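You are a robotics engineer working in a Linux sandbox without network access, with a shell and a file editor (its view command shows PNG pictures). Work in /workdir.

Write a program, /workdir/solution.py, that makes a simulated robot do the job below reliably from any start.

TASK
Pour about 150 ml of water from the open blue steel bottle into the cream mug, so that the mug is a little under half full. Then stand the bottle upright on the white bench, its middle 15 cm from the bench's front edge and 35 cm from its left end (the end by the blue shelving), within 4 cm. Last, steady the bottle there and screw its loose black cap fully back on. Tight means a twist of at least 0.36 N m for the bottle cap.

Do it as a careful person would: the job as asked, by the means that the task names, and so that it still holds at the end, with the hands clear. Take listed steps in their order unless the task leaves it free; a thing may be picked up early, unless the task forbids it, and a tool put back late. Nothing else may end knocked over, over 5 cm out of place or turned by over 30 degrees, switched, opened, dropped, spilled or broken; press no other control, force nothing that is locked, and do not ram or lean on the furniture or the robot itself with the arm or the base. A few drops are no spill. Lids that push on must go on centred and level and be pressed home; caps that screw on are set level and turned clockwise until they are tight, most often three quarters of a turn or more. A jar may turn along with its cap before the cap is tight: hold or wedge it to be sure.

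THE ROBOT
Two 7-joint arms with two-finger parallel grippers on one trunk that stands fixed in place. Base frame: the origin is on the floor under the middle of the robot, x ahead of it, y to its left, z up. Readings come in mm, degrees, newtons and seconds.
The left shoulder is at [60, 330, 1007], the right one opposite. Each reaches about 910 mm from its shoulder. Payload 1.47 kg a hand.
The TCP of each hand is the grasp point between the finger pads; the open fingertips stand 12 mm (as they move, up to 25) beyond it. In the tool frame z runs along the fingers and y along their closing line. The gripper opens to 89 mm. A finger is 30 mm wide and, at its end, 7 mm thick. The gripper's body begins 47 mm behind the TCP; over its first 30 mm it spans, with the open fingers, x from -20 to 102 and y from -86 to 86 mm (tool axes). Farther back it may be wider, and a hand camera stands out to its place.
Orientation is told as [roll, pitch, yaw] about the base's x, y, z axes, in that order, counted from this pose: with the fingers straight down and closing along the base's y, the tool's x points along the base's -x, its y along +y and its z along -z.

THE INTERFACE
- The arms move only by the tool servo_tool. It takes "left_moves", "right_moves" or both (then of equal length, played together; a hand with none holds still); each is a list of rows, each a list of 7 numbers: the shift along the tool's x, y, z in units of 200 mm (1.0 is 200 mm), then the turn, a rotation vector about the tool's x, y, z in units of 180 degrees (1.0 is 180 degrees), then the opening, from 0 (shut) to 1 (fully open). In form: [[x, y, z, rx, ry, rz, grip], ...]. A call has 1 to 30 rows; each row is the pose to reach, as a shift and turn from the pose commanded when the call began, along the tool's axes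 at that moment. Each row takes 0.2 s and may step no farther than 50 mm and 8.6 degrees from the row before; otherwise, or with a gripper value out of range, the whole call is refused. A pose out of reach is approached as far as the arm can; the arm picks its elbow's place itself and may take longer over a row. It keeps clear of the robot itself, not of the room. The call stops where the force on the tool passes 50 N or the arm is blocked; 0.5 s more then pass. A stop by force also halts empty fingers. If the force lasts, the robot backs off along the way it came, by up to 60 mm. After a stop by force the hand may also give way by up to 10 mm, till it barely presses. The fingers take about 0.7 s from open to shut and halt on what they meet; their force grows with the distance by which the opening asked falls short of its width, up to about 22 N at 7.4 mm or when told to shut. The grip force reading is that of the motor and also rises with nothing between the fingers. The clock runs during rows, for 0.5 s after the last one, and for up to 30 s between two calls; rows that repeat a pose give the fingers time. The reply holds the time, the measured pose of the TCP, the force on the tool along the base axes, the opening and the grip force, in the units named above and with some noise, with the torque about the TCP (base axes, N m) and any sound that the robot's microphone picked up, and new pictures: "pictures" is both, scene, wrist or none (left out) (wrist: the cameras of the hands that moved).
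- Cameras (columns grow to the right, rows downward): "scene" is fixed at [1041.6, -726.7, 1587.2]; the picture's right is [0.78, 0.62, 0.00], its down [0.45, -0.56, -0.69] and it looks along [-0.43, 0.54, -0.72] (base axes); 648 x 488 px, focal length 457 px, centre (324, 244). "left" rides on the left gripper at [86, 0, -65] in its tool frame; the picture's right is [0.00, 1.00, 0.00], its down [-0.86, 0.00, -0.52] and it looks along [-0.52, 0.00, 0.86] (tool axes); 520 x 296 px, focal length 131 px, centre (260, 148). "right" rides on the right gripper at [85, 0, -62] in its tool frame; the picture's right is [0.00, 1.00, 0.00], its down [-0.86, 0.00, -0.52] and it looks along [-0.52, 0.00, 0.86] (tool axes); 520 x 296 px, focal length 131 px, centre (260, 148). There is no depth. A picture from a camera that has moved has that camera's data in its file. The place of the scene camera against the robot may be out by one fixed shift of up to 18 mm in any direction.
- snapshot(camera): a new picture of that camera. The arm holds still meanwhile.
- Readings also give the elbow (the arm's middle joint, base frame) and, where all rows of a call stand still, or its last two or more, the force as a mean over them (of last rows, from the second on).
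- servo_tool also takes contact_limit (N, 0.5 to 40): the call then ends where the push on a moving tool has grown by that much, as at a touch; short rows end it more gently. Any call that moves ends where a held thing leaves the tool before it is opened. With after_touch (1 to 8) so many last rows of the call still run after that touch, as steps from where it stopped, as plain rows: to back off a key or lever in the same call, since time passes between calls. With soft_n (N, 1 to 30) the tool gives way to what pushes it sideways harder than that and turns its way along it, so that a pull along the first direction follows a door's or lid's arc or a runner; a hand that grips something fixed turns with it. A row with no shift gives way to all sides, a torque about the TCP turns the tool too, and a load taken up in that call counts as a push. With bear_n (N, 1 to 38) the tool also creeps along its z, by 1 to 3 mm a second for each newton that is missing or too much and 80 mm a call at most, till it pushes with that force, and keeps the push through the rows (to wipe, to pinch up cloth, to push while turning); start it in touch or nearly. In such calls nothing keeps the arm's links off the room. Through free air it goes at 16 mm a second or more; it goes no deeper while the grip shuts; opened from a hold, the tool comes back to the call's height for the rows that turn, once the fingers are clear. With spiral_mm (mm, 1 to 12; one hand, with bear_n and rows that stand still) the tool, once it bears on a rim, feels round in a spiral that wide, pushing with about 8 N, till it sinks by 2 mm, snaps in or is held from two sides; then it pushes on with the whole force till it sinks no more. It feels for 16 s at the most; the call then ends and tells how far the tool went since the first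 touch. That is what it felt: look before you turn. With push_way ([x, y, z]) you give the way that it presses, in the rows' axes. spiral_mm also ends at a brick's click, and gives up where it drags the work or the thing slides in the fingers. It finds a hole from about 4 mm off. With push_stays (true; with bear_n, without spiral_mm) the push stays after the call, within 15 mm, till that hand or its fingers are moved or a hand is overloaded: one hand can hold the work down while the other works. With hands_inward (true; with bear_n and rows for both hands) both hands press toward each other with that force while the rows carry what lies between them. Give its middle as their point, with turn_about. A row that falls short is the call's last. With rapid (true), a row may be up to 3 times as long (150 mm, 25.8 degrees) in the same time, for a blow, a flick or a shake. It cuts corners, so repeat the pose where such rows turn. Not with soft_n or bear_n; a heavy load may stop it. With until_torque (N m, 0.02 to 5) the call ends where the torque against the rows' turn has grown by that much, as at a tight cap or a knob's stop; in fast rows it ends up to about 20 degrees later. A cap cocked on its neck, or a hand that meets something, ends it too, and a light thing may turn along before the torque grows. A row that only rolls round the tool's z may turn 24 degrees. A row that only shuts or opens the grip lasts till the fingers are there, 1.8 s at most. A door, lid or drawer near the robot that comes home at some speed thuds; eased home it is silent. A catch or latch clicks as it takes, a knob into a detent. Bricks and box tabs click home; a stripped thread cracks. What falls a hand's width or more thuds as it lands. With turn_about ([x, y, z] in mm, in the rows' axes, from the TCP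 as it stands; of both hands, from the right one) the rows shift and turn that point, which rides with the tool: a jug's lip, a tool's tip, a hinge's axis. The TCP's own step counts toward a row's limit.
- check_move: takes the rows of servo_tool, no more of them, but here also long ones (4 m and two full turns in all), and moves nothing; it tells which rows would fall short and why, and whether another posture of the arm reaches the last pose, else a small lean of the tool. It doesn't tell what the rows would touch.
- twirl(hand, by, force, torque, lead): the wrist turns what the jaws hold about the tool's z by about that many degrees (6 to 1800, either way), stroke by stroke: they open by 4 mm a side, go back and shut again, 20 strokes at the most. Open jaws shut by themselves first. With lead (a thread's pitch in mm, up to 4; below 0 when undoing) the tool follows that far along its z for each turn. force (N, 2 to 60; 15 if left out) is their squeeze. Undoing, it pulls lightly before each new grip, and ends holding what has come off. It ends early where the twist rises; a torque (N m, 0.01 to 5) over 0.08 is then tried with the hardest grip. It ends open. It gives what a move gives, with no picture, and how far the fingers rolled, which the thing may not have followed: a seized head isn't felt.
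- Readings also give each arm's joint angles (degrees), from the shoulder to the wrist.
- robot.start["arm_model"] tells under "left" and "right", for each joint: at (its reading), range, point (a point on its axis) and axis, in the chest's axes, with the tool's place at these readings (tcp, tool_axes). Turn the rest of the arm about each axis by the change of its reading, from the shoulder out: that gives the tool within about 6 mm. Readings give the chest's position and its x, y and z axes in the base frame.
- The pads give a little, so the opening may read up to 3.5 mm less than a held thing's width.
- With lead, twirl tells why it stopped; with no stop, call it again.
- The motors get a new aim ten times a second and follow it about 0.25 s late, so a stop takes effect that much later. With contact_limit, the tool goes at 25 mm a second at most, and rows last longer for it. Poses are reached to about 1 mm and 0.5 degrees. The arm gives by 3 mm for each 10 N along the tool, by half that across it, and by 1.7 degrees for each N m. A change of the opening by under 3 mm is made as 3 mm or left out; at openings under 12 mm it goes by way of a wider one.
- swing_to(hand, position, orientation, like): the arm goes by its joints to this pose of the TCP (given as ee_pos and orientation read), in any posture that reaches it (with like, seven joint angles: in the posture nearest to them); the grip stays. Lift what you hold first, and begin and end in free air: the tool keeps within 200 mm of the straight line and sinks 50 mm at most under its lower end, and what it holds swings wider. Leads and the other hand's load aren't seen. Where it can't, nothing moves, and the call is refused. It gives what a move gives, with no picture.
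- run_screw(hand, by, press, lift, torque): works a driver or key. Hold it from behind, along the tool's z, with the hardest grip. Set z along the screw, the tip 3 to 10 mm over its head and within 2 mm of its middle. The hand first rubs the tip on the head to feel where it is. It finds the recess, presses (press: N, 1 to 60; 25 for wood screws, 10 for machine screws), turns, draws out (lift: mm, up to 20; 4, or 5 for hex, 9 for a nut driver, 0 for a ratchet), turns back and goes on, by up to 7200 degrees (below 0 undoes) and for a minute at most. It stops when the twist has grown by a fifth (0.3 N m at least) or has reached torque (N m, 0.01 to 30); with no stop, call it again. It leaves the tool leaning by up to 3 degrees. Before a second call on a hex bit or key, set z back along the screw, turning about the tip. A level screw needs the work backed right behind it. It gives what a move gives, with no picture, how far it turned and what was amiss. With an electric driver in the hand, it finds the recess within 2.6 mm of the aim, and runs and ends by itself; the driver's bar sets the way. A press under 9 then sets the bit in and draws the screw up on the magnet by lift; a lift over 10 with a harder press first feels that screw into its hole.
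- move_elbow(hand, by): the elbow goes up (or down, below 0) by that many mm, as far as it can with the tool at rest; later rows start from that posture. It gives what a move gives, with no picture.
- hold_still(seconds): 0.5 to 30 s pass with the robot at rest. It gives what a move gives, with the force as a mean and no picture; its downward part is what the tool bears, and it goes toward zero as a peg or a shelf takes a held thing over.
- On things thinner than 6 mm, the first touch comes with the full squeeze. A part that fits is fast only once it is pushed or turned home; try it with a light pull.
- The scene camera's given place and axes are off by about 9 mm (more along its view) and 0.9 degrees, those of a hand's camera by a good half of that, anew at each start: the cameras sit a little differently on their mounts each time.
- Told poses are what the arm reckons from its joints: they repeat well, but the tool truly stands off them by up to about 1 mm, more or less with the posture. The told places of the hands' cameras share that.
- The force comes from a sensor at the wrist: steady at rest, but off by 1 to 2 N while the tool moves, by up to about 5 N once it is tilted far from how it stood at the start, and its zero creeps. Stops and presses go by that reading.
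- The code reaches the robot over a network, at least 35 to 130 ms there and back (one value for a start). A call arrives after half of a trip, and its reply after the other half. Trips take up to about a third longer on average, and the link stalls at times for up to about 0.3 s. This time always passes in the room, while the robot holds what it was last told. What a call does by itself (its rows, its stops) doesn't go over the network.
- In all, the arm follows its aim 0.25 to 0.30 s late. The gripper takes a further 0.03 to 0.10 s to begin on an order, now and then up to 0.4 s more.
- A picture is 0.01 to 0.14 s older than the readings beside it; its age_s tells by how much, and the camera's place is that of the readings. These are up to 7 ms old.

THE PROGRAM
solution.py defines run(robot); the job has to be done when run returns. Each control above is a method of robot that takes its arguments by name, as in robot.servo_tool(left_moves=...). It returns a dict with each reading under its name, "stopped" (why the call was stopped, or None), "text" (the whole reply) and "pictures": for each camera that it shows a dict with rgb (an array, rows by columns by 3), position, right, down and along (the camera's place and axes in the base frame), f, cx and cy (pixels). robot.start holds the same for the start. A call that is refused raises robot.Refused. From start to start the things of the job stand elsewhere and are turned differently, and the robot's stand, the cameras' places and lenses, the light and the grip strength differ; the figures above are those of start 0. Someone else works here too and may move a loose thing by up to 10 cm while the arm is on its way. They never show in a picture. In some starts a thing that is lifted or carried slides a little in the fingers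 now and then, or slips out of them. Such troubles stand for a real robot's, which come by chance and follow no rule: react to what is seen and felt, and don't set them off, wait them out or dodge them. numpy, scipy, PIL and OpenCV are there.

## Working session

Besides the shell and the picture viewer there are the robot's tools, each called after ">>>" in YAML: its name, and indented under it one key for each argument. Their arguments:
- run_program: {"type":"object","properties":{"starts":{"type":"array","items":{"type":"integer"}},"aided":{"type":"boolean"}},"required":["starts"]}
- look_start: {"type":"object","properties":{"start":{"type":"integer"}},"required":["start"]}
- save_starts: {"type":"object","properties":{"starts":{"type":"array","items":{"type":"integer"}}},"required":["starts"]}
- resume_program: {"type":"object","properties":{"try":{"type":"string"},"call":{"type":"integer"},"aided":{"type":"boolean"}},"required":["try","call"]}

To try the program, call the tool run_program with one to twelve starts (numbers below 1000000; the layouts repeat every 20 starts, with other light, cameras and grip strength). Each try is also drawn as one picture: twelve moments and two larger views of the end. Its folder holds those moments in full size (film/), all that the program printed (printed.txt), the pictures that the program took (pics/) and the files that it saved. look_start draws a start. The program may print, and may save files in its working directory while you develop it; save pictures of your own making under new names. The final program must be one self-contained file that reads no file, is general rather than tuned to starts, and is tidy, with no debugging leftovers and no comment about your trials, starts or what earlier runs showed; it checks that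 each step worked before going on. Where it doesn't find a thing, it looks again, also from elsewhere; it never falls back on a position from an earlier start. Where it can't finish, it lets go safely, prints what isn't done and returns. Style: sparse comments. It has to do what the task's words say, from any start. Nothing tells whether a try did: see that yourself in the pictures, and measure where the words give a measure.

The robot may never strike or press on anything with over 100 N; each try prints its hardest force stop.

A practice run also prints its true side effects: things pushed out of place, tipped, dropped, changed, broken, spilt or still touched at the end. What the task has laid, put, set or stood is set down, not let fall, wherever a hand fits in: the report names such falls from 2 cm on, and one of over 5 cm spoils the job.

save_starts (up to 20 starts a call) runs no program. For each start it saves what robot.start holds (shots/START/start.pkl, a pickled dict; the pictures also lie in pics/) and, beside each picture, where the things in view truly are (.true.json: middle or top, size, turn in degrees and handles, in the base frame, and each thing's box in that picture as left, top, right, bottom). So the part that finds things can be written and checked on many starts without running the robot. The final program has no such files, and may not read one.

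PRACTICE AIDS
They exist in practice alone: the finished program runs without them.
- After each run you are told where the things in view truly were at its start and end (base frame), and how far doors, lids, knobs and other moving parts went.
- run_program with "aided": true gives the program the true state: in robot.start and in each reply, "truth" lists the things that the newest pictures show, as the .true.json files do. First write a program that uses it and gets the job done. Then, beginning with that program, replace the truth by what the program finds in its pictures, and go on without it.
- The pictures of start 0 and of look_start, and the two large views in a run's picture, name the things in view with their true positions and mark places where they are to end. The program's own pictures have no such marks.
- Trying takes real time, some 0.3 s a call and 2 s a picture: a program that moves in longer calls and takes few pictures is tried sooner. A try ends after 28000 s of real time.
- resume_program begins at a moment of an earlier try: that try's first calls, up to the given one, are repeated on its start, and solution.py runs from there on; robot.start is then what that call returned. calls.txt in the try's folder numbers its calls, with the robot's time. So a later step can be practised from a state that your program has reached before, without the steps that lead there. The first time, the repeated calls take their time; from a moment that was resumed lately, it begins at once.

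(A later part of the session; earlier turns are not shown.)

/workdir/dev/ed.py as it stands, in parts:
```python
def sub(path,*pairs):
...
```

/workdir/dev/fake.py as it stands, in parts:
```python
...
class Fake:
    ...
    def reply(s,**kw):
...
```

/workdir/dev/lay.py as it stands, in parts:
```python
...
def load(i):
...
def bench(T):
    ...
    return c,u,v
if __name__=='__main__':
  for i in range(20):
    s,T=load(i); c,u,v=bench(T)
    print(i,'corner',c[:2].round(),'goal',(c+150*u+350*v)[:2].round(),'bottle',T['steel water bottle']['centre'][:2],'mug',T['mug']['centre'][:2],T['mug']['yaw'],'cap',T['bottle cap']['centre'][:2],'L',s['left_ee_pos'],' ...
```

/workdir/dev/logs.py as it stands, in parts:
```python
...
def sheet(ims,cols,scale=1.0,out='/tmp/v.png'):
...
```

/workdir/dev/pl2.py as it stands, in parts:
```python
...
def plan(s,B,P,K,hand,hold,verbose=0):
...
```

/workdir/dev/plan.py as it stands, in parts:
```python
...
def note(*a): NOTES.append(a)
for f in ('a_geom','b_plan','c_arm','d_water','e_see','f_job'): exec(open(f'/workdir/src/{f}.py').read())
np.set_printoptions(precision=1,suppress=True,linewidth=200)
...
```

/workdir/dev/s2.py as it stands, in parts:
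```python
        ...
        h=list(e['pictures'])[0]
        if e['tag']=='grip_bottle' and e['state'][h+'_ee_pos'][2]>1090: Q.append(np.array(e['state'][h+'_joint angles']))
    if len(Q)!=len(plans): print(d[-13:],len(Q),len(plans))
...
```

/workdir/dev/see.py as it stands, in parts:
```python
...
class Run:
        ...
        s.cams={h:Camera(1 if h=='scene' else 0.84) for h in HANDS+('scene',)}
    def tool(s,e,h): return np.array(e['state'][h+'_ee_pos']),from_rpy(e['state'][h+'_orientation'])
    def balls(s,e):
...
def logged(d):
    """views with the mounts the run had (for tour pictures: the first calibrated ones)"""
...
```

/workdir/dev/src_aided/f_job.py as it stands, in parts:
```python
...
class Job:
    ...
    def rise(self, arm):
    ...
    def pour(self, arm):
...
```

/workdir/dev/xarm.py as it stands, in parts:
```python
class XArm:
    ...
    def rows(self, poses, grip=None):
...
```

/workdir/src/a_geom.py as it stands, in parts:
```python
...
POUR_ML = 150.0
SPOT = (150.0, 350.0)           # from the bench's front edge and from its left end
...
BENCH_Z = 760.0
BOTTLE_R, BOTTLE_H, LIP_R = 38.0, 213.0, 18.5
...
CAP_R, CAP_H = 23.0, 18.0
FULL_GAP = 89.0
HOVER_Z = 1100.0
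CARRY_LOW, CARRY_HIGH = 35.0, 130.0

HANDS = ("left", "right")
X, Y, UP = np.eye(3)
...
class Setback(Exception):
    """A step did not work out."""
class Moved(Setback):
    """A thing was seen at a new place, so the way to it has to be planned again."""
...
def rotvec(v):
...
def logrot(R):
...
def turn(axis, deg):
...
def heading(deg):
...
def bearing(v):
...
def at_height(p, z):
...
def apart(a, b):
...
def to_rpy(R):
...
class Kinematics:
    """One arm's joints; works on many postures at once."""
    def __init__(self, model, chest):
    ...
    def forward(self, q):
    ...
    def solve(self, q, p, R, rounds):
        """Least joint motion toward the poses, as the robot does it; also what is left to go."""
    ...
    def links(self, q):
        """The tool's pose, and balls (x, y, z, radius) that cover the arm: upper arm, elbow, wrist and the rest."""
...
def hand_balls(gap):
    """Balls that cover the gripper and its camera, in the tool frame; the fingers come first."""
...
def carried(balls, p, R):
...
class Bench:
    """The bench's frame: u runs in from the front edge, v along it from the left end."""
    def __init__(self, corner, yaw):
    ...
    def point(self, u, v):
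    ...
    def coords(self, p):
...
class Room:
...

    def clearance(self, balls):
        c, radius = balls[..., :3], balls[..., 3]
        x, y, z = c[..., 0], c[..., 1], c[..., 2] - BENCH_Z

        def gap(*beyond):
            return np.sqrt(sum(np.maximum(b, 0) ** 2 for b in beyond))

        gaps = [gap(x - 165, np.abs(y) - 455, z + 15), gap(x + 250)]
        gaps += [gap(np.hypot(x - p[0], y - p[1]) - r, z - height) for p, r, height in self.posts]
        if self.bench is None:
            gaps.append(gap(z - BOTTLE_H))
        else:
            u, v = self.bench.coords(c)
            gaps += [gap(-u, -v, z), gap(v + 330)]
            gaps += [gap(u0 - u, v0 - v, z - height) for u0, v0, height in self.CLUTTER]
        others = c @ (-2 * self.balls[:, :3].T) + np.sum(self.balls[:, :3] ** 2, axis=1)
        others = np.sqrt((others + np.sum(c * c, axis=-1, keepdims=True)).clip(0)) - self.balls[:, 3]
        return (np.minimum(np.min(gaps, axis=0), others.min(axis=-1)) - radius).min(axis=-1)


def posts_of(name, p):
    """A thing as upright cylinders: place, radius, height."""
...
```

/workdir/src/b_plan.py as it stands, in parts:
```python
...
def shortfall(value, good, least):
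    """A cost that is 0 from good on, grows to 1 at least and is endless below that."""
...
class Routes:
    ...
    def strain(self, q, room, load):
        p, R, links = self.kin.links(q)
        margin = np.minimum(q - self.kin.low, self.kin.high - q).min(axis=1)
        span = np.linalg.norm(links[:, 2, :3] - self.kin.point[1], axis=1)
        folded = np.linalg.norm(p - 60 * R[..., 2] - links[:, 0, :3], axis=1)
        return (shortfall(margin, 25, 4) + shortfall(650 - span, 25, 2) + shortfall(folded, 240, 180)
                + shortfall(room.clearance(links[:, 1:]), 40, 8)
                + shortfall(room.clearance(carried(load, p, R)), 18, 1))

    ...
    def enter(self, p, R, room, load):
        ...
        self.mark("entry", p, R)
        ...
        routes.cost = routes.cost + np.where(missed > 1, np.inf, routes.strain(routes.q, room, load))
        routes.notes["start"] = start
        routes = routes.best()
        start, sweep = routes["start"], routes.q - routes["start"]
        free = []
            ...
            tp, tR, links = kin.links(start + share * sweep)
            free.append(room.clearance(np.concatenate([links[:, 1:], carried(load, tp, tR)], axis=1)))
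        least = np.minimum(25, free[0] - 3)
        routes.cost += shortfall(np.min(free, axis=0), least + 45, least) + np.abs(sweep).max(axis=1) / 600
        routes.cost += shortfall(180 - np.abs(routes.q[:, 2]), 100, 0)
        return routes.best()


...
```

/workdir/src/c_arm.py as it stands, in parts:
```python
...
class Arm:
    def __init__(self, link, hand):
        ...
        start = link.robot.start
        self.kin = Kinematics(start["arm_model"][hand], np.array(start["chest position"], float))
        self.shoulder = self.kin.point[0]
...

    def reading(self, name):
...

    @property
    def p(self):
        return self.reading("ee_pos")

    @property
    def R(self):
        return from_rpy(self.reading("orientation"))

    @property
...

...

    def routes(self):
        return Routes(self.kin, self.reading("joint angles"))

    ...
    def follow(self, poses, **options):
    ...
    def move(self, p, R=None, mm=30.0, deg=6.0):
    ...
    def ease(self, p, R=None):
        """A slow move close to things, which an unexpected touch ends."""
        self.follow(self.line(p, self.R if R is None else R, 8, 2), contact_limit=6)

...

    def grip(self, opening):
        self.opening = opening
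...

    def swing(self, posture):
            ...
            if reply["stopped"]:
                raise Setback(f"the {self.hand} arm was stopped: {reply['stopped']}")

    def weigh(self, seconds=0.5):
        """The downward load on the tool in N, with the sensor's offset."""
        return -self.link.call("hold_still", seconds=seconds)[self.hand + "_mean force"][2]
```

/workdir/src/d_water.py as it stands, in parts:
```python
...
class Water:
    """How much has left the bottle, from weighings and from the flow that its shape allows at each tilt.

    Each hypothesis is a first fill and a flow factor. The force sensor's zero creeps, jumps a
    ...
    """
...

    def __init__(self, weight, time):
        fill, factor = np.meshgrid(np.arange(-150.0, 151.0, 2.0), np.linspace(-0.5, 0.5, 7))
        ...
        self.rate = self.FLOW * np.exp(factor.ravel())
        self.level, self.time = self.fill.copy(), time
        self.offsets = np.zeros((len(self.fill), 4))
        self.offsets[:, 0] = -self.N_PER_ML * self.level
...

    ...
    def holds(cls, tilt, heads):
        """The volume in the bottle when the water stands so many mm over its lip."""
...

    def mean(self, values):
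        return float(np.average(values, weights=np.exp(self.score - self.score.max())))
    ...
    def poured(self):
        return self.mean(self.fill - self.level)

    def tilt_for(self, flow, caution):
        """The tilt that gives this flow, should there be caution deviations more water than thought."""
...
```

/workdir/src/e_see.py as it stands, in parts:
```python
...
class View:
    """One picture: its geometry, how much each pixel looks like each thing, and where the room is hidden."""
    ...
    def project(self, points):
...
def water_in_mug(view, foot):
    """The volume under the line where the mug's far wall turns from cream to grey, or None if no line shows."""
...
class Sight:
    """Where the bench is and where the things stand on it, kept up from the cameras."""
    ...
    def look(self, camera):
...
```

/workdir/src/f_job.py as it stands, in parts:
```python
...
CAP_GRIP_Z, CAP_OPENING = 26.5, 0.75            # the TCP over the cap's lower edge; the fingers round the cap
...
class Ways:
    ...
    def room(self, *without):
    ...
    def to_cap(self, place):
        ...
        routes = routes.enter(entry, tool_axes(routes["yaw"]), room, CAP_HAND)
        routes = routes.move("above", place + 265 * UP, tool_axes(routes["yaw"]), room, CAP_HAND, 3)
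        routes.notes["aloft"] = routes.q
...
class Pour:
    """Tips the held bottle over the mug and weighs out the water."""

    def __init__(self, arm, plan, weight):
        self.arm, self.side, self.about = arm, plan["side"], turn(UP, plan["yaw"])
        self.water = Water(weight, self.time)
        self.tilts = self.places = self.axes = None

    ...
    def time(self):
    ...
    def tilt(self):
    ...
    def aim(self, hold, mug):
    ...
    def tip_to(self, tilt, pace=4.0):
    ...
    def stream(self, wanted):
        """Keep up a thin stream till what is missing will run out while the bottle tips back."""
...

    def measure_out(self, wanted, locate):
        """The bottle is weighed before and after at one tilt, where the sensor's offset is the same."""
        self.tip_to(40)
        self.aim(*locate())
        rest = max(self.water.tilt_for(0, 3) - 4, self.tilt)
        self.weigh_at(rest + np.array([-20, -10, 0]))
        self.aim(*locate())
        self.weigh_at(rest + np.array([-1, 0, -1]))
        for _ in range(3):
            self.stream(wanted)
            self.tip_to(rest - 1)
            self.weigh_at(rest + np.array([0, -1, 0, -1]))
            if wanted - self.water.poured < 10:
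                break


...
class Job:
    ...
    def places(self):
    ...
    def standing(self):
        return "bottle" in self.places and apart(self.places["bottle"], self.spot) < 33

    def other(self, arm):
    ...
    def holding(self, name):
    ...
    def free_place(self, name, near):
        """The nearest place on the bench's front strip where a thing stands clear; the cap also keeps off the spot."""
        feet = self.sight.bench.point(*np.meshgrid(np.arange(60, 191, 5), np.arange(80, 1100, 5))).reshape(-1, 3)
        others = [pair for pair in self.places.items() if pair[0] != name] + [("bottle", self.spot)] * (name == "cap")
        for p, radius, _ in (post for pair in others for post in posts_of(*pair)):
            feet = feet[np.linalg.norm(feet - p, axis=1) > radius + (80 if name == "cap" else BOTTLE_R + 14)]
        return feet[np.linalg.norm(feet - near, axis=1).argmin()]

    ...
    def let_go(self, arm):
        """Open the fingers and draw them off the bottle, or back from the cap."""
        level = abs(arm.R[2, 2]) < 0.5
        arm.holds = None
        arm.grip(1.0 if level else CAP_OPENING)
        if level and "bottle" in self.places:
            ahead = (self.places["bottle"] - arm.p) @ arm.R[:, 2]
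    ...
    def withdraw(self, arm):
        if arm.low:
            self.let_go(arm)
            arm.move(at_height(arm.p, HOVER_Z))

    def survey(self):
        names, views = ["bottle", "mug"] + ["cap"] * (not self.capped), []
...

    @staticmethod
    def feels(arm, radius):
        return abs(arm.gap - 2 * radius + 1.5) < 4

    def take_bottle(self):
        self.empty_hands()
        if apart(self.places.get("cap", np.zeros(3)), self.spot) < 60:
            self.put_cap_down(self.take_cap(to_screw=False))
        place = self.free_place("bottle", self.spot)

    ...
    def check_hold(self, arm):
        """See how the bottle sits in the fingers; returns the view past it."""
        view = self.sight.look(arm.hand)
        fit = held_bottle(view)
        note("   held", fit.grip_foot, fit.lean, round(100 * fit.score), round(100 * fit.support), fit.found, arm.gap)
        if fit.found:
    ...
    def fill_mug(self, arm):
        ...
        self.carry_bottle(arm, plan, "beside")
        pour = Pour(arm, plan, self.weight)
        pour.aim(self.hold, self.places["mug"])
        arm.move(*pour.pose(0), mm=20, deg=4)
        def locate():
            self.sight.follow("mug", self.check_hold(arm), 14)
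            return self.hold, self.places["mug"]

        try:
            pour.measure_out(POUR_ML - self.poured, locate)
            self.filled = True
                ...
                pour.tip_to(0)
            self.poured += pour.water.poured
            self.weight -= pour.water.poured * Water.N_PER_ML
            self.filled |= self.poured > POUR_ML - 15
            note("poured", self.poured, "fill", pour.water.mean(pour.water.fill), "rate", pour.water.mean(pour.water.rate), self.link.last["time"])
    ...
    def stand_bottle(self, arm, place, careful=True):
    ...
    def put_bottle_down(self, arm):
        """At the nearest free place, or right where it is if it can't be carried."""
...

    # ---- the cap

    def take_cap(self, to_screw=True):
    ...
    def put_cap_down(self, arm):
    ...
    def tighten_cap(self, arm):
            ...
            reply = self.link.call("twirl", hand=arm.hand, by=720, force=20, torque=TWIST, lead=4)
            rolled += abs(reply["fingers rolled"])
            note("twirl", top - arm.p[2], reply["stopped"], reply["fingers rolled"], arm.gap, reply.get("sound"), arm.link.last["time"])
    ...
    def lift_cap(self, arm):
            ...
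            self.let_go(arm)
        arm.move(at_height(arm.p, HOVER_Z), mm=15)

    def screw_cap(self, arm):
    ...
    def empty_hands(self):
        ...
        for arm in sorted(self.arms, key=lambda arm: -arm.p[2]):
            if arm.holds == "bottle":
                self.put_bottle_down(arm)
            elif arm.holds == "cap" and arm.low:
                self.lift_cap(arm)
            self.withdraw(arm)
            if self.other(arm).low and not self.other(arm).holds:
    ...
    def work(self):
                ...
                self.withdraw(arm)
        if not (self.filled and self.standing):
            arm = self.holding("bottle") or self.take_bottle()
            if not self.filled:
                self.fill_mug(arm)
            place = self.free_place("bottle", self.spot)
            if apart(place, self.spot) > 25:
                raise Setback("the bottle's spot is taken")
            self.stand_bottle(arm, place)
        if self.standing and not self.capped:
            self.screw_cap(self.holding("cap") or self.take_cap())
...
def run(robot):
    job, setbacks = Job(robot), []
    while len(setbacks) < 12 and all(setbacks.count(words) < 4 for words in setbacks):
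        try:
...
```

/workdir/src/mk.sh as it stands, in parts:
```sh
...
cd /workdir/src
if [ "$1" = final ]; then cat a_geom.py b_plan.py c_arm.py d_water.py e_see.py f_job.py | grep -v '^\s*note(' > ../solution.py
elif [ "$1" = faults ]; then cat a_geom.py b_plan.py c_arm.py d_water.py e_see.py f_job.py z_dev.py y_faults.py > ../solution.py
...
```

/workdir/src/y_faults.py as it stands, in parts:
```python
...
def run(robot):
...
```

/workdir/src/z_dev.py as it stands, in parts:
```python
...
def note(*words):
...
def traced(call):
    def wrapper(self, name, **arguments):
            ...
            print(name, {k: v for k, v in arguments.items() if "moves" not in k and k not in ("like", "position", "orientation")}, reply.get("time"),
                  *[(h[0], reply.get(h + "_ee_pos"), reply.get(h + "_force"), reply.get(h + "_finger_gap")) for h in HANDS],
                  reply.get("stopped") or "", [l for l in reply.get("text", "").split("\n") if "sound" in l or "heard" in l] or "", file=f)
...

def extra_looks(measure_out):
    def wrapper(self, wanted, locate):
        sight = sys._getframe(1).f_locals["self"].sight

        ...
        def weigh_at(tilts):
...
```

```bash
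cd /workdir; PYTHONPATH=/workdir/dev python3 - <<'E'
from ed import sub
sub('a_geom.py','''    def clearance(self, balls):
        c, radius''','''    def gaps(self, balls, covered=0.0):
        """How far each ball is from its nearest obstacle, with the whole bench covered up to a height."""
        c, radius''',
'''gaps += [gap(-u, -v, z), gap(v + 330)]''','''gaps += [gap(-u, -v, z - covered), gap(v + 330)]''',
'''        return (np.minimum(np.min(gaps, axis=0), others.min(axis=-1)) - radius).min(axis=-1)
''','''        return np.minimum(np.min(gaps, axis=0), others.min(axis=-1)) - radius
''',
'''HOVER_Z = 1100.0
''','''CLEAR_Z, HOVER_Z = BENCH_Z + 265, BENCH_Z + 340
CAP_ROOM = 116.0                # a hand gets down to the cap only so far from the bottle
''')
sub('b_plan.py','''                + shortfall(room.clearance(links[:, 1:]), 40, 8)
                + shortfall(room.clearance(carried(load, p, R)), 18, 1))''','''                + shortfall(room.gaps(links[:, 1:]).min(axis=1), 40, 8)
                + shortfall(room.gaps(carried(load, p, R)).min(axis=1), 18, 1))''',
'''        routes.notes["start"] = start
''','''        routes.cost += shortfall(180 - np.abs(routes.q[:, 2]), 100, 0) + shortfall(routes.q[:, 5] + 15, 30, 0)
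        routes.notes["start"] = start
''',
'''            free.append(room.clearance(np.concatenate([links[:, 1:], carried(load, tp, tR)], axis=1)))
        least = np.minimum(25, free[0] - 3)
        routes.cost += shortfall(np.min(free, axis=0), least + 45, least) + np.abs(sweep).max(axis=1) / 600
        routes.cost += shortfall(180 - np.abs(routes.q[:, 2]), 100, 0)
''','''            free.append(room.gaps(np.concatenate([links[:, 1:], carried(load, tp, tR)], axis=1), BOTTLE_H))
        least = np.minimum(20, free[0] - 5)
        routes.cost += shortfall(np.min(free, axis=0), least + 45, least).max(axis=1) + np.abs(sweep).max(axis=1) / 600
''')
sub('c_arm.py','''    def grip(self, opening):''','''    def rise(self):
        """Up over all that stands on the bench; fingers that point down get that high only near the shoulder."""
        p, inward = self.p, 0.0
        if not self.level:
            self.move(at_height(p, max(p[2], CLEAR_Z)))
            inward = max(1 - 480 / apart(p, self.shoulder), 0)
        self.move(at_height(p + inward * (self.shoulder - p), HOVER_Z))

    def grip(self, opening):''',
'''    def routes(self):''','''    @property
    def level(self):
        return abs(self.R[2, 2]) < 0.5

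    def feels(self, radius):
        return abs(self.gap - 2 * radius + 1.5) < 4

    def routes(self):''',
'''                raise Setback(f"the {self.hand} arm was stopped: {reply['stopped']}")
''','''                raise Setback(f"the {self.hand} arm was stopped: {reply['stopped']}")
            note("   swung", round(np.abs(self.reading("joint angles") - q).max()))
            if np.abs(self.reading("joint angles") - q)[:4].max() > 30:
                raise Setback(f"the {self.hand} arm took another posture")
''')
sub('d_water.py','''    def __init__(self, weight, time):''','''    def __init__(self, weight, time, before):''',
'''        self.level, self.time = self.fill.copy(), time
''','''        self.level, self.time, self.extra = self.fill.copy(), time, before
''',
'''    def mean(self, values):''','''    def gauged(self, volumes):
        """Take in what was seen in the mug; the weighings only decide between sights that disagree."""
        seen = [volume for volume in volumes if volume is not None and abs(volume - self.poured) < 45]
        if seen and self.poured > 40:
            volume = np.median([*seen, self.poured])
            self.score -= 0.5 * ((self.extra + self.fill - self.level - volume) / 3) ** 2
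            self.extra += volume - self.poured

    def mean(self, values):''',
'''        return self.mean(self.fill - self.level)
''','''        return self.extra + self.mean(self.fill - self.level)
''',
'''"""How much has left the bottle, from weighings and from the flow that its shape allows at each tilt.
''','''"""How much is in the mug, from weighing the bottle and from the flow that its shape allows at each tilt.
''')
sub('f_job.py','''    def __init__(self, arm, plan, weight):
        self.arm, self.side, self.about = arm, plan["side"], turn(UP, plan["yaw"])
        self.water = Water(weight, self.time)
''','''    def __init__(self, arm, plan, weight, before):
        self.arm, self.side, self.about = arm, plan["side"], turn(UP, plan["yaw"])
        self.water = Water(weight, self.time, before)
''',
'''    def measure_out(self, wanted, locate):
        """The bottle is weighed before and after at one tilt, where the sensor's offset is the same."""
        self.tip_to(40)
        self.aim(*locate())
        rest = max(self.water.tilt_for(0, 3) - 4, self.tilt)
        self.weigh_at(rest + np.array([-20, -10, 0]))
        self.aim(*locate())
        self.weigh_at(rest + np.array([-1, 0, -1]))
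        for _ in range(3):
            self.stream(wanted)
            self.tip_to(rest - 1)
            self.weigh_at(rest + np.array([0, -1, 0, -1]))
            if wanted - self.water.poured < 10:
                break
''','''    def look(self, locate, tilt):
        """Aim afresh; returns the volume seen in the mug."""
        self.tip_to(tilt)
        hold, mug, view = locate()
        self.aim(hold, mug)
        return water_in_mug(view, mug)

    def measure_out(self, locate):
        """Most of the water, a look at its level, and the rest. Weighings before and after are at the same tilt."""
        water, seen = self.water, [self.look(locate, 40)]
        for wanted in (POUR_ML - 25, POUR_ML, POUR_ML, POUR_ML):
            if water.poured < wanted - 7:
                rest = max(water.tilt_for(0, 3) - 4, 60)
                self.weigh_at(rest + np.array([-20, -10]))
                seen.append(self.look(locate, min(rest - 5, 66)))
                water.gauged(seen)
                self.weigh_at(rest + np.array([0, -1, 0, -1]))
                self.stream(wanted)
                self.tip_to(rest - 1)
                self.weigh_at(rest + np.array([0, -1, 0, -1]))
                seen = [self.look(locate, tilt) for tilt in (56, 44)]
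                note("   gauged", water.poured, np.array(seen, float), rest)
                water.gauged(seen)
''',
'''        pour = Pour(arm, plan, self.weight)
''','''        pour = Pour(arm, plan, self.weight, self.poured)
''',
'''            self.sight.follow("mug", self.check_hold(arm), 14)
            return self.hold, self.places["mug"]
''','''            view = self.check_hold(arm)
            self.sight.follow("mug", view, 14)
            return self.hold, self.places["mug"], view
''',
'''pour.measure_out(POUR_ML - self.poured, locate)''','''pour.measure_out(locate)''',
'''            self.poured += pour.water.poured
            self.weight -= pour.water.poured * Water.N_PER_ML
''','''            self.weight -= (pour.water.poured - self.poured) * Water.N_PER_ML
            self.poured = pour.water.poured
''',
'''    @staticmethod
    def feels(arm, radius):
        return abs(arm.gap - 2 * radius + 1.5) < 4

''','',
'''        if apart(self.places.get("cap", np.zeros(3)), self.spot) < 60:
            self.put_cap_down(self.take_cap(to_screw=False))
''','',
'''        others = [pair for pair in self.places.items() if pair[0] != name] + [("bottle", self.spot)] * (name == "cap")
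        for p, radius, _ in (post for pair in others for post in posts_of(*pair)):
            feet = feet[np.linalg.norm(feet - p, axis=1) > radius + (80 if name == "cap" else BOTTLE_R + 14)]
''','''        others = [p for other, p in self.places.items() if other != name]
        for p in others + [self.spot] * (name == "cap"):
            feet = feet[np.linalg.norm(feet - p, axis=1) > CAP_ROOM + (35 if name == "cap" else 6)]
''',
'''apart(self.places["bottle"], self.spot) < 33
''','''apart(self.places["bottle"], self.spot) < 30

    def crowds_cap(self, place):
        return "cap" in self.places and apart(self.places["cap"], place) < CAP_ROOM
''',
'''        level = abs(arm.R[2, 2]) < 0.5
        arm.holds = None
        arm.grip(1.0 if level else CAP_OPENING)
        if level and "bottle" in self.places:''','''        arm.holds = None
        arm.grip(1.0 if arm.level else CAP_OPENING)
        if arm.level and "bottle" in self.places:''',
'''            self.let_go(arm)
            arm.move(at_height(arm.p, HOVER_Z))

    def survey''','''            self.let_go(arm)
            arm.rise()

    def survey''',
'''        view = self.sight.look(arm.hand)
        arm.move(at_height(arm.p, HOVER_Z))
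''','''        view = self.sight.look(arm.hand)
        arm.rise()
''',
'''        arm.move(at_height(arm.p, HOVER_Z), mm=15)
''','''        arm.rise()
''',
'''place + 265 * UP''','''at_height(place, CLEAR_Z)''',
'''    # ---- the cap
''','''    def settle_bottle(self):
        """Pour, if that is still to do, and stand the bottle as near to its spot as leaves room round the cap."""
        if self.filled and "bottle" in self.places and not self.crowds_cap(self.places["bottle"]):
            if self.standing or self.crowds_cap(self.spot):
                return
        arm = self.holding("bottle") or self.take_bottle()
        if not self.filled:
            self.fill_mug(arm)
        self.stand_bottle(arm, self.free_place("bottle", self.spot))

    # ---- the cap
''',
'''        if not (self.filled and self.standing):
            arm = self.holding("bottle") or self.take_bottle()
            if not self.filled:
                self.fill_mug(arm)
            place = self.free_place("bottle", self.spot)
            if apart(place, self.spot) > 25:
                raise Setback("the bottle's spot is taken")
            self.stand_bottle(arm, place)
''','''        self.settle_bottle()
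        if not self.standing and self.crowds_cap(self.spot):
            self.put_cap_down(self.take_cap(to_screw=False))
            self.settle_bottle()
''',
'''            if arm.holds == "bottle":
                self.put_bottle_down(arm)
''','''            if arm.holds == "bottle":
                self.put_bottle_down(arm)
            elif not arm.feels(CAP_R):
                arm.holds = None
''',
'''len(setbacks) < 12 and all(setbacks.count(words) < 4''','''len(setbacks) < 16 and all(setbacks.count(words) < 6''')
import re
s=open('/workdir/src/f_job.py').read()
s=re.sub(r'self\.feels\(arm, ',r'arm.feels(',s); open('/workdir/src/f_job.py','w').write(s)
s=open('/workdir/src/z_dev.py').read()
open('/workdir/src/z_dev.py','w').write(s[:s.index('\n\ndef extra_looks')])
E
cd dev; cat > /tmp/a.py <<'E'
import sys; sys.path.insert(0,'/workdir/dev')
from see import *
r=logged('/workdir/runs/022_start3008')
for i,e in enumerate(r.L):
    if i>38: print(i,e['tag'],list(e['pictures']),e['state']['time'],[ (t['centre'],t.get('tilt')) for t in e['truth'] if t['name']=='bottle cap'])
E
python3 /tmp/a.py | tail -42
```

```text
70 survey ['left'] 332.2 [([504.0, 426.0, 769.0], 0)]
71 survey ['left'] 334.5 [([504.0, 426.0, 769.0], 0)]
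72 survey ['right'] 337.0 [([504.0, 426.0, 769.0], 0)]
73 survey ['right'] 342.3 [([504.0, 426.0, 769.0], 0)]
74 survey ['right'] 344.7 [([504.0, 426.0, 769.0], 0)]
75 survey ['right'] 347.3 [([504.0, 426.0, 769.0], 0)]
76 survey ['right'] 350.0 [([504.0, 426.0, 769.0], 0)]
77 survey ['right'] 352.3 [([504.0, 426.0, 769.0], 0)]
78 watch ['scene'] 352.3 [([504.0, 426.0, 769.0], 0)]
79 watch ['scene'] 363.6 [([504.0, 426.0, 769.0], 0)]
80 take_cap ['left'] 365.7 [([504.0, 426.0, 769.0], 0)]
81 take_cap ['left'] 372.1 [([504.0, 426.0, 769.0], 0)]
82 take_cap ['left'] 375.4 [([504.0, 426.0, 769.0], 0)]
83 take_cap ['left'] 380.9 [([504.0, 425.0, 799.0], 0)]
84 survey ['left'] 408.4 [([512.0, 441.0, 769.0], 0)]
85 survey ['left'] 415.7 []
86 survey ['left'] 418.0 [([512.0, 441.0, 769.0], 0)]
87 survey ['left'] 420.5 []
88 survey ['left'] 423.2 [([512.0, 441.0, 769.0], 0)]
89 survey ['left'] 425.5 [([512.0, 441.0, 769.0], 0)]
90 survey ['right'] 428.1 [([512.0, 441.0, 769.0], 0)]
91 survey ['right'] 433.2 [([512.0, 441.0, 769.0], 0)]
92 survey ['right'] 435.5 [([512.0, 441.0, 769.0], 0)]
93 survey ['right'] 438.1 [([512.0, 441.0, 769.0], 0)]
94 survey ['right'] 440.8 [([512.0, 441.0, 769.0], 0)]
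95 survey ['right'] 443.1 [([512.0, 441.0, 769.0], 0)]
96 watch ['scene'] 443.1 [([512.0, 441.0, 769.0], 0)]
97 watch ['scene'] 454.6 [([512.0, 441.0, 769.0], 0)]
98 take_cap ['left'] 456.9 [([512.0, 441.0, 769.0], 0)]
99 take_cap ['left'] 463.2 [([512.0, 441.0, 769.0], 0)]
100 take_cap ['left'] 466.6 [([512.0, 441.0, 769.0], 0)]
101 take_cap ['left'] 471.5 [([512.0, 442.0, 799.0], 0)]
102 watch ['scene'] 483.1 [([502.0, 440.0, 1074.0], 0)]
103 grip_bottle ['right'] 483.1 [([502.0, 440.0, 1074.0], 0)]
104 grip_bottle ['right'] 488.1 [([502.0, 440.0, 1074.0], 0)]
105 grip_bottle ['right'] 491.9 [([502.0, 440.0, 1074.0], 0)]
106 grip_bottle ['right'] 497.0 [([502.0, 440.0, 1074.0], 0)]
107 grip_bottle ['right'] 500.0 [([502.0, 440.0, 1074.0], 0)]
108 grip_bottle ['right'] 502.9 [([502.0, 440.0, 1074.0], 0)]
109 seat_cap ['left'] 510.4 [([563.0, 170.0, 994.0], 1)]
110 screw_cap ['right'] 556.0 [([599.0, 202.0, 967.0], 0)]
111 peek ['right'] 568.9 [([599.0, 202.0, 967.0], 0)]
```

```bash
cd /workdir/dev; cat > /tmp/a.py <<'E'
import sys; sys.path.insert(0,'/workdir/dev')
from see import *
r=logged('/workdir/runs/022_start3007')
ims=[]
last=None
for i,e in enumerate(r.L):
    T=[t for t in e['truth'] if t['name']=='bottle cap']
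    if T and (T[0]['centre'],T[0].get('tilt'))!=last: last=(T[0]['centre'],T[0].get('tilt')); print(i,e['tag'],e['state']['time'],last)
    if T and e['tag'] in('survey','take_cap') and 'scene' not in e['pictures']:
        h,p=list(e['pictures'].items())[0]
        v=View(p,r.cams[h],r.balls(e),r.tool(e,h)); c=np.array(T[0]['centre']); px,d=v.project(c)
        if d<420 and 25<px[0]<495 and 25<px[1]<271 and (T[0].get('tilt',0)>90 or len(ims)<8):
            s=int(np.clip(40*131/d,10,60)); im=cv2.getRectSubPix(((v.raw/255.)**0.5*255).astype(np.uint8),(2*s,2*s),tuple(px.tolist())); im=cv2.resize(im,(160,160),interpolation=cv2.INTER_CUBIC)
            cv2.putText(im,f"{i} {T[0].get('tilt')} {d:.0f}",(2,12),0,0.45,(255,0,0),1); ims.append(im)
sheet(ims[:24],8)
E
python3 /tmp/a.py; cat ../runs/022_start3007/printed.txt
```

```text
1 survey 5.9 ([620.0, 150.0, 769.0], 0)
65 take_cap 297.9 ([620.0, 150.0, 799.0], 0)
66 watch 311.8 ([604.0, 493.0, 1083.0], 0)
73 seat_cap 340.2 ([674.0, 208.0, 1002.0], 0)
74 seat_cap 367.0 ([676.0, 209.0, 1003.0], 0)
75 seat_cap 394.3 ([675.0, 210.0, 1002.0], 0)
76 survey 465.3 ([613.0, 447.0, 769.0], 0)
93 take_cap 528.0 ([613.0, 447.0, 800.0], 0)
94 survey 559.4 ([700.0, 324.0, 769.0], 180)
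FAULT seat
Setback: the bottle slid in the fingers.
Setback: the cap does not go onto the neck.
Setback: the left arm fell short.
Setback: the left arm fell short.
Setback: the left arm was stopped: stopped in row 9 (left hand): the held thing left the tool; the commanded pose is now the measured one.
Setback: neither arm has a safe way.
Setback: neither arm has a safe way.
Setback: neither arm has a safe way.
Setback: neither arm has a safe way.
Not done: screwing the cap on.
```

View /tmp/v.png

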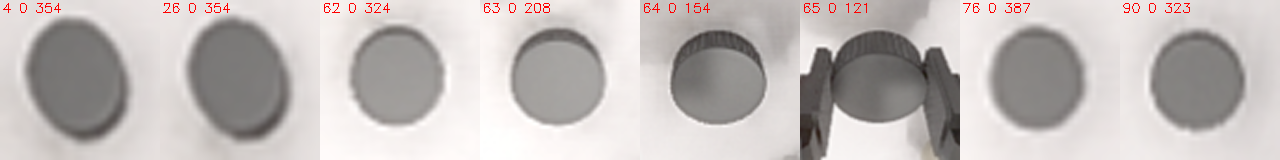

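```bash
cd /workdir/dev; sed -i 's/d<420/d<800/; s/(T\[0\].get(.tilt.,0)>90 or len(ims)<8)/T[0].get("tilt",0)>90/' /tmp/a.py; python3 /tmp/a.py >/dev/null; cp /tmp/v.png /tmp/v1.png; ls ../runs/022_start3007 ../runs/022_start3007/film; python3 - <<'E'
import sys; sys.path.insert(0,'/workdir/dev')
from see import *
r=logged('/workdir/runs/022_start3007')
print([t for t in r.L[-1]['known'].values() if 'cap' in t['name']])
E
```

```text
../runs/022_start3007:
calls.txt
film
film.png
log.pkl
notes.txt
pics
pour.txt
printed.txt
solution.py
trace.txt

../runs/022_start3007/film:
00_0s.png
01_34s.png
02_80s.png
03_117s.png
04_159s.png
05_230s.png
06_297s.png
07_465s.png
08_511s.png
09_598s.png
10_687s.png
11_731s.png
[{'name': 'bottle cap', 'centre': [700.0, 324.0, 769.0], 'size': [46.0, 46.0, 18.0], 'yaw': -177.0, 'tilt': 180, 'foot_top_z': [760.0, 778.0]}]
```

View /tmp/v1.png

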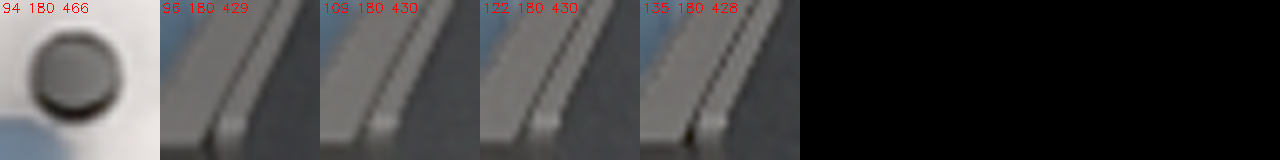

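```bash
cd /workdir/dev; cat lay.py | head -30; cat > fuzz.py <<'E'
"""kinematic stand-in with perfect sight: python3 fuzz.py mode seeds..."""
import sys,time,os,types,io
sys.path.insert(0,'/workdir/dev')
import lay
NOTES=[]
def note(*a): NOTES.append(a)
for f in ('a_geom','b_plan','c_arm','d_water','e_see','f_job'): exec(open(f'/workdir/src/{f}.py').read())
np.set_printoptions(precision=1,suppress=True,linewidth=200)
class Fake:
    class Refused(Exception): pass
    def __init__(s,i,mode,rng):
        st,T=lay.load(i); s.start={k:v for k,v in st.items() if k!='pictures'}; s.t=0; s.mode=mode; s.rng=rng
        c,u,v=lay.bench(T); s.bench=Bench(c,float(bearing(u)))
        s.P={'bottle':at_height(T['steel water bottle']['centre'],760),'cap':at_height(T['bottle cap']['centre'],760),
             'mug':at_height(np.array(T['mug']['centre'])-19*heading(T['mug']['yaw']),760)}
        s.k={h:Kinematics(st['arm_model'][h],np.array(st['chest position'])) for h in HANDS}
        s.q={h:np.array([st[h+'_joint angles']]) for h in HANDS}; s.gap={h:89 for h in HANDS}; s.held={}; s.V=s.V0=rng.uniform(250,450); s.worst=(99,''); s.capped=False; s.log=[]; s.up=1
    def move_thing(s,n,lo=50,hi=100):
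        for _ in range(500):
            p=s.P[n]+s.rng.uniform(lo,hi)*heading(s.rng.uniform(0,360)); u,v=s.bench.coords(p)
            r={'bottle':38,'cap':23,'mug':55}
            if r[n]<u<250 and v>r[n] and all(apart(p,q)>r[n]+r[m]+10 for m,q in s.P.items() if m!=n): break
        s.P[n]=p; s.log.append((n,np.round(s.bench.coords(p)).tolist()))
    def pose(s,h):
        p,R,_,_=s.k[h].forward(s.q[h]); return p[0],R[0]
    def check(s,h):
        p,R,L=s.k[h].links(s.q[h]); B=np.vstack([L[0][1:],carried(hand_balls(s.gap[h]),p[0],R[0])[8:]])
        for n,c in s.P.items():
            if any(v[0]==n for v in s.held.values()) or (n=='cap' and s.capped): continue
            for _,r,hh in posts_of(n,c):
                g=(np.hypot((np.hypot(*(B[:,:2]-c[:2]).T)-r).clip(0),(B[:,2]-760-hh).clip(0))-B[:,3]).min()
                if g<s.worst[0]: s.worst=(round(g),n,round(s.t))
    def reply(s,**kw):
        o=dict(time=s.t,stopped=None,pictures={})
        for h in HANDS:
            p,R=s.pose(h)
            o.update({h+'_ee_pos':p,h+'_orientation':to_rpy(R),h+'_finger_gap':s.gap[h],h+'_joint angles':s.q[h][0],h+'_mean force':[0,0,0],h+'_force':[0,0,0]})
            if h in s.held:
                n,c=s.held[h]; s.P[n]=p+R@c
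                if n=='bottle':
                    th=np.degrees(np.arccos(np.clip(R[2,0],-1,1)))
                    if th>20:
                        for _ in range(10): s.V-=(s.t-s.t0)/10*0.46*np.interp(s.V,Water.holds(th,Water.HEADS),Water.HEADS)**1.5
                    o[h+'_mean force']=[0,0,-1.6-s.V*.00981]
        s.t0=s.t; o.update(kw); return o
    def servo_tool(s,left_moves=None,right_moves=None,**kw):
        h='left' if left_moves else 'right'; rows=np.array(left_moves or right_moves); p0,R0=s.pose(h); stopped=None
        d=np.diff(np.vstack([np.zeros(7),rows]),axis=0)
        assert np.linalg.norm(d[:,:3],axis=1).max()<=0.25 and len(rows)<=30
        Rs=rotvec(np.vstack([np.zeros(3),rows[:,3:6]])*np.pi); assert np.degrees(np.linalg.norm(logrot(Rs[1:]@Rs[:-1].swapaxes(1,2)),axis=1)).max()<8.6
        if 'bear_n' in kw: rows[:,2]+=15/200
        for r in rows:
            q,m=s.k[h].solve(s.q[h],(p0+R0@r[:3]*200)[None],(R0@rotvec(r[3:6]*np.pi))[None],4); s.q[h]=np.clip(q,s.k[h].low,s.k[h].high); s.t+=.2; s.check(h)
            p,R=s.pose(h)
            if h in s.held and 'contact_limit' in kw and (p+R@s.held[h][1])[2]<759.5: stopped='touch'; break
        s.t+=.5; g=rows[-1,6]*89; p,R=s.pose(h)
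        if g>50 and h in s.held:
            n=s.held.pop(h)[0]
            if n=='bottle' or s.P[n][2]<800: s.P[n]=at_height(s.P[n],760)
        for n,w,z in(('cap',45.6,20),('bottle',74.5,105)):
            if g<w and np.linalg.norm(s.P[n]+z*UP-p)<30 and h not in s.held and not(n=='cap' and s.capped): s.held[h]=(n,R.T@(s.P[n]-p))
        s.gap[h]=(45.6 if 'cap' in s.held[h][0] else 74.5) if h in s.held else g
        if s.mode=='drop' and not s.log and s.held.get(h,[0])[0]=='cap' and p[2]>1000:
            s.held.pop(h); s.P['cap']=at_height(s.P['cap'],760); s.move_thing('cap',0,200); s.gap[h]=0; stopped='left the tool'
        return s.reply(stopped=stopped)
    def swing_to(s,hand,position,orientation,like):
        q0=s.q[hand]
        for f in (.25,.5,.75,1): s.q[hand]=q0+f*(np.array([like])-q0); s.check(hand)
        s.t+=2; return s.reply()
    def hold_still(s,seconds): s.t+=seconds; return s.reply()
    def twirl(s,hand,**kw): s.held.pop(hand,None); s.gap[hand]=68; s.capped=True; return s.reply(stopped='torque',**{'fingers rolled':260})
NS=types.SimpleNamespace
def look(self,c):
    a=self.arms.get(c); v=NS(hand=c,tool=a and (a.p,a.R)); v.behind=lambda b:v; return v
def take_in(self,views,names): self.bench=F.bench; self.places={n:at_height(F.P[n],760) for n in names}; return []
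def find(self,n,views,near=None): return NS(found=near is None or apart(F.P[n],near)<140,foot=F.P[n])
def watch(self):
    for n in ('mug','cap'):
        if n in self.places and apart(self.places[n],F.P[n])>20: self.places[n]=at_height(F.P[n],760); raise Moved(n+' moved')
Sight.look,Sight.take_in,Sight.find,Sight.watch=look,take_in,find,watch
def held_bottle(v): return NS(found=True,grip_foot=F.held[v.hand][1],lean=0,score=1,support=1,foot=F.P['bottle'],frame=np.eye(3))
def held_cap(v,foot,d): return foot
def find_neck(v,foot): return F.P['bottle']+BOTTLE_H*UP
def water_in_mug(v,m): return F.V0-F.V
plain_go=Job.go
def go(self,arm,plan):
    who=sys._getframe(1).f_code.co_name
    if not F.log and (F.mode,who) in (('cap','take_cap'),('cap0','grip_bottle'),('mug','grip_bottle'),('bottle','grip_bottle')): F.move_thing(F.mode.rstrip('0'))
    if not F.log and F.mode=='late' and who=='grip_bottle' and self.holding('cap'): F.move_thing('bottle')
    plain_go(self,arm,plan)
Job.go=go
exec(open('/workdir/dev/fuzz_more.py').read())
if __name__=='__main__':
  for mode in sys.argv[1].split(','):
   for i in range(int(sys.argv[2]),int(sys.argv[3])):
    t=time.time(); F=Fake(i%20,mode,np.random.default_rng(i)); NOTES.clear(); out=io.StringIO()
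    try:
        with contextlib.redirect_stdout(out): run(F)
    except Exception as e:
        import traceback; traceback.print_exc()
    L=out.getvalue().strip().split('\n'); ok=F.capped and apart(F.P['bottle'],F.bench.point(*SPOT))<32 and abs(F.V0-F.V-150)<10 and F.up>0
    S=[l[9:-1] for l in L[:-1]]
    print('ok ' if ok else 'BAD',mode,i,F.log,'ml %.0f'%(F.V0-F.V),'t %.0f'%F.t,'gap',F.worst,'cpu %.0f'%(time.time()-t),{s:S.count(s) for s in S if 'moved' not in s or S.count(s)>1} or '',[round(float(n[2]),1) for n in NOTES if n[0] in('take','cap')] ,flush=True)
E
echo > fuzz_more.py; export OMP_NUM_THREADS=1; (python3 fuzz.py none 0 10 > /tmp/f0.txt 2>&1 & python3 fuzz.py none 10 20 > /tmp/f1.txt 2>&1; wait); cat /tmp/f0.txt /tmp/f1.txt | cut -c1-200
```

```text
import pickle,json,glob,numpy as np
def load(i):
    s=pickle.load(open(f'/workdir/shots/{i}/start.pkl','rb'))
    T={}
    for f in sorted(glob.glob(f'/workdir/shots/{i}/pics/*.true.json')):
        for t in json.load(open(f))['things']: T[t['name']]=t
    if 'bottle cap' not in T:
        c,u,v=bench(T); T['bottle cap']={'centre':list(c+70*u+450*v+[0,0,9])}
    return s,T
def bench(T):
    b=T['white bench front']; a=np.radians(b['yaw']); v=np.array([np.cos(a),np.sin(a),0]); u=np.array([-v[1],v[0],0])
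    c=np.array(b['top'])-135*u-570*v
    return c,u,v
if __name__=='__main__':
  for i in range(20):
    s,T=load(i); c,u,v=bench(T)
    print(i,'corner',c[:2].round(),'goal',(c+150*u+350*v)[:2].round(),'bottle',T['steel water bottle']['centre'][:2],'mug',T['mug']['centre'][:2],T['mug']['yaw'],'cap',T['bottle cap']['centre'][:2],'L',s['left_ee_pos'],'R',s['right_ee_pos'], s['chest position'])
ok  none 0 [] ml 149 t 238 gap (8, 'bottle', 213) cpu 6  [0.5, 0.8]
ok  none 1 [] ml 148 t 244 gap (8, 'bottle', 220) cpu 6  [0.5, 0.6]
ok  none 2 [] ml 148 t 237 gap (8, 'bottle', 212) cpu 6  [0.5, 0.8]
ok  none 3 [] ml 148 t 237 gap (8, 'bottle', 212) cpu 6  [0.5, 0.8]
ok  none 4 [] ml 148 t 236 gap (8, 'bottle', 212) cpu 5  [1.0, 0.9]
ok  none 5 [] ml 148 t 243 gap (8, 'bottle', 218) cpu 5  [1.1, 0.8]
ok  none 6 [] ml 148 t 236 gap (8, 'bottle', 211) cpu 5  [0.9, 0.8]
ok  none 7 [] ml 149 t 237 gap (8, 'bottle', 212) cpu 6  [0.5, 1.1]
ok  none 8 [] ml 148 t 235 gap (8, 'bottle', 210) cpu 7  [0.5, 0.8]
ok  none 9 [] ml 148 t 244 gap (8, 'bottle', 219) cpu 5  [1.0, 0.5]
ok  none 10 [] ml 148 t 235 gap (8, 'bottle', 210) cpu 6  [0.4, 0.8]
ok  none 11 [] ml 148 t 236 gap (8, 'bottle', 212) cpu 6  [0.5, 0.8]
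ok  none 12 [] ml 148 t 238 gap (8, 'bottle', 213) cpu 6  [0.5, 0.8]
ok  none 13 [] ml 148 t 242 gap (8, 'bottle', 219) cpu 6  [1.7, 0.8]
ok  none 14 [] ml 148 t 235 gap (8, 'bottle', 210) cpu 6  [0.6, 0.8]
ok  none 15 [] ml 148 t 232 gap (8, 'bottle', 207) cpu 7  [0.5, 0.8]
ok  none 16 [] ml 149 t 236 gap (8, 'bottle', 213) cpu 6  [0.9, 0.9]
ok  none 17 [] ml 148 t 238 gap (8, 'bottle', 213) cpu 7  [0.9, 0.8]
ok  none 18 [] ml 148 t 231 gap (8, 'bottle', 207) cpu 6  [0.4, 0.9]
ok  none 19 [] ml 148 t 239 gap (8, 'bottle', 215) cpu 7  [0.4, 0.8]
```

```bash
cd /workdir/dev; export OMP_NUM_THREADS=1; (timeout 570 python3 fuzz.py cap,mug,late 20 40 > /tmp/f0.txt 2>&1 & timeout 570 python3 fuzz.py cap0,bottle,drop 40 60 > /tmp/f1.txt 2>&1; wait); cat /tmp/f0.txt /tmp/f1.txt | awk '{print $1,$2}' | sort | uniq -c; cat /tmp/f0.txt /tmp/f1.txt | grep  "^BAD\|gap (-\|Error\|way\|short" | cut -c1-220
```

```text
      2 BAD cap
      1 BAD cap0
      3 BAD drop
     20 ok bottle
     18 ok cap
     19 ok cap0
     16 ok drop
     20 ok late
     20 ok mug
BAD cap 24 [('cap', [125.0, 506.0])] ml 148 t 368 gap (14, 'mug', 65) cpu 7 {'neither arm has a safe way': 6} [1.0, 0.9]
BAD cap 27 [('cap', [54.0, 392.0])] ml 148 t 407 gap (15, 'mug', 81) cpu 12 {'neither arm has a safe way': 6} [0.5, 1.1, 0.3]
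BAD cap0 47 [('cap', [124.0, 461.0])] ml 148 t 357 gap (15, 'mug', 83) cpu 11 {'neither arm has a safe way': 6} [0.5, 0.3]
BAD drop 40 [('cap', [200.0, 499.0])] ml 148 t 425 gap (15, 'mug', 79) cpu 9 {'the left arm was stopped: left the tool': 1, 'neither arm has a safe way': 6} [0.5, 0.8]
BAD drop 41 [('cap', [166.0, 584.0])] ml 148 t 426 gap (15, 'mug', 78) cpu 11 {'the left arm was stopped: left the tool': 1, 'neither arm has a safe way': 6} [0.5, 0.6]
BAD drop 58 [('cap', [78.0, 274.0])] ml 148 t 1024 gap (8, 'bottle', 308) cpu 19 {'the left arm was stopped: left the tool': 1, 'the left arm fell short': 6} [0.4, 0.9, 0.2, 1.8, 1.7, 1.6, 1.7, 1.6, 1.7]
```

```bash
cd /workdir/dev; cat > fuzz_more.py <<'E'
if os.environ.get('WHY'):
    import traceback
    _seen=set()
    def _init(self,*a):
        Exception.__init__(self,*a); st=traceback.extract_stack()[:-1]
        k=(a[0],' > '.join(f.name for f in st if f.filename=='<string>' and f.name not in('run','work','best','follow'))+str([sys._getframe(j).f_locals.get('name') for j in range(1,4)]))
        if k not in _seen and 'home' not in k[1]:
            _seen.add(k); print('   ',round(F.t),*k,{n:np.round(F.bench.coords(p)) for n,p in F.P.items()},F.bench.corner[:2],file=sys.stderr)
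    Setback.__init__=_init
E
export OMP_NUM_THREADS=1 WHY=1; (for a in "cap 24 25" "cap 27 28" "cap0 47 48"; do python3 fuzz.py $a; done > /tmp/f0.txt 2>&1 & for a in "drop 40 42" "drop 58 59"; do python3 fuzz.py $a; done > /tmp/f1.txt 2>&1; wait); cat /tmp/f0.txt /tmp/f1.txt | sed 's/array//g' | cut -c1-260
```

```text
    162 there is no safe way for the arm take_cap > choose_arm > plan_of > to_cap > move[None, None, 'above'] {'bottle': ([150., 350.]), 'cap': ([ 70., 450.]), 'mug': ([129., 701.])} [550. 500.]
    170 cap moved take_cap[None, None, None] {'bottle': ([150., 350.]), 'cap': ([125., 506.]), 'mug': ([129., 701.])} [550. 500.]
    170 neither arm has a safe way take_cap > choose_arm[None, None, None] {'bottle': ([150., 350.]), 'cap': ([125., 506.]), 'mug': ([129., 701.])} [550. 500.]
BAD cap 24 [('cap', [125.0, 506.0])] ml 148 t 368 gap (14, 'mug', 65) cpu 7 {'neither arm has a safe way': 6} [1.0, 0.9]
    159 there is no safe way for the arm take_cap > choose_arm > plan_of > to_cap > move[None, None, 'above'] {'bottle': ([150., 350.]), 'cap': ([ 70., 450.]), 'mug': ([200., 520.])} [550. 600.]
    167 cap moved take_cap[None, None, None] {'bottle': ([150., 350.]), 'cap': ([ 54., 392.]), 'mug': ([200., 520.])} [550. 600.]
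    206 there is no safe way for the arm take_cap > choose_arm > plan_of > to_steady > to_bottle > move[None, None, 'grasp'] {'bottle': ([165., 340.]), 'cap': ([ 54., 392.]), 'mug': ([200., 520.])} [550. 600.]
    206 neither arm has a safe way take_cap > choose_arm[None, None, None] {'bottle': ([165., 340.]), 'cap': ([ 54., 392.]), 'mug': ([200., 520.])} [550. 600.]
BAD cap 27 [('cap', [54.0, 392.0])] ml 148 t 407 gap (15, 'mug', 81) cpu 12 {'neither arm has a safe way': 6} [0.5, 1.1, 0.3]
    53 cap moved settle_bottle > take_bottle > grip_bottle[None, None, None] {'bottle': ([ 42., 677.]), 'cap': ([124., 461.]), 'mug': ([200., 520.])} [550. 600.]
    162 there is no safe way for the arm take_cap > choose_arm > plan_of > to_cap > move[None, None, 'cap'] {'bottle': ([150., 340.]), 'cap': ([124., 461.]), 'mug': ([200., 520.])} [550. 600.]
    162 there is no safe way for the arm take_cap > choose_arm > plan_of > to_cap > move[None, None, 'above'] {'bottle': ([150., 340.]), 'cap': ([124., 461.]), 'mug': ([200., 520.])} [550. 600.]
    162 neither arm has a safe way take_cap > choose_arm[None, None, None] {'bottle': ([150., 340.]), 'cap': ([124., 461.]), 'mug': ([200., 520.])} [550. 600.]
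BAD cap0 47 [('cap', [124.0, 461.0])] ml 148 t 357 gap (15, 'mug', 83) cpu 11 {'neither arm has a safe way': 6} [0.5, 0.3]
    160 there is no safe way for the arm take_cap > choose_arm > plan_of > to_neck > move[None, None, 'look'] {'bottle': ([150., 350.]), 'cap': ([ 70., 450.]), 'mug': ([ 58., 753.])} [500. 550.]
    183 the left arm was stopped: left the tool take_cap > move[None, None, None] {'bottle': ([150., 350.]), 'cap': ([200., 499.]), 'mug': ([ 58., 753.])} [500. 550.]
    221 there is no safe way for the arm take_cap > choose_arm > plan_of > to_cap > move[None, None, 'above'] {'bottle': ([150., 350.]), 'cap': ([200., 499.]), 'mug': ([ 58., 753.])} [500. 550.]
    221 neither arm has a safe way take_cap > choose_arm[None, None, None] {'bottle': ([150., 350.]), 'cap': ([200., 499.]), 'mug': ([ 58., 753.])} [500. 550.]
BAD drop 40 [('cap', [200.0, 499.0])] ml 148 t 425 gap (15, 'mug', 79) cpu 9 {'the left arm was stopped: left the tool': 1, 'neither arm has a safe way': 6} [0.5, 0.8]
    41 there is no safe way for the arm settle_bottle > take_bottle > choose_arm > plan_of > to_mug > move[None, None, 'ready'] {'bottle': ([118., 625.]), 'cap': ([ 70., 450.]), 'mug': ([162., 930.])} [500. 500.]
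BAD drop 41 [('cap', [166.0, 584.0])] ml 148 t 426 gap (15, 'mug', 78) cpu 10 {'the left arm was stopped: left the tool': 1, 'neither arm has a safe way': 6} [0.5, 0.6]
    157 there is no safe way for the arm take_cap > choose_arm > plan_of > to_cap > move[None, None, 'above'] {'bottle': ([150., 350.]), 'cap': ([ 70., 450.]), 'mug': ([138., 806.])} [550. 500.]
    181 the left arm was stopped: left the tool take_cap > move[None, None, None] {'bottle': ([150., 350.]), 'cap': ([ 78., 274.]), 'mug': ([138., 806.])} [550. 500.]
    316 the left arm fell short screw_cap > <genexpr> > seat_cap > ease[None, None, None] {'bottle': ([165., 360.]), 'cap': ([158., 357.]), 'mug': ([138., 806.])} [550. 500.]
    388 there is no safe way for the arm take_cap > choose_arm > plan_of > to_cap > enter[None, None, None] {'bottle': ([165., 360.]), 'cap': ([60., 80.]), 'mug': ([138., 806.])} [550. 500.]
BAD drop 58 [('cap', [78.0, 274.0])] ml 148 t 1024 gap (8, 'bottle', 308) cpu 21 {'the left arm was stopped: left the tool': 1, 'the left arm fell short': 6} [0.4, 0.9, 0.2, 1.8, 1.7, 1.6, 1.7, 1.6, 1.7]
```

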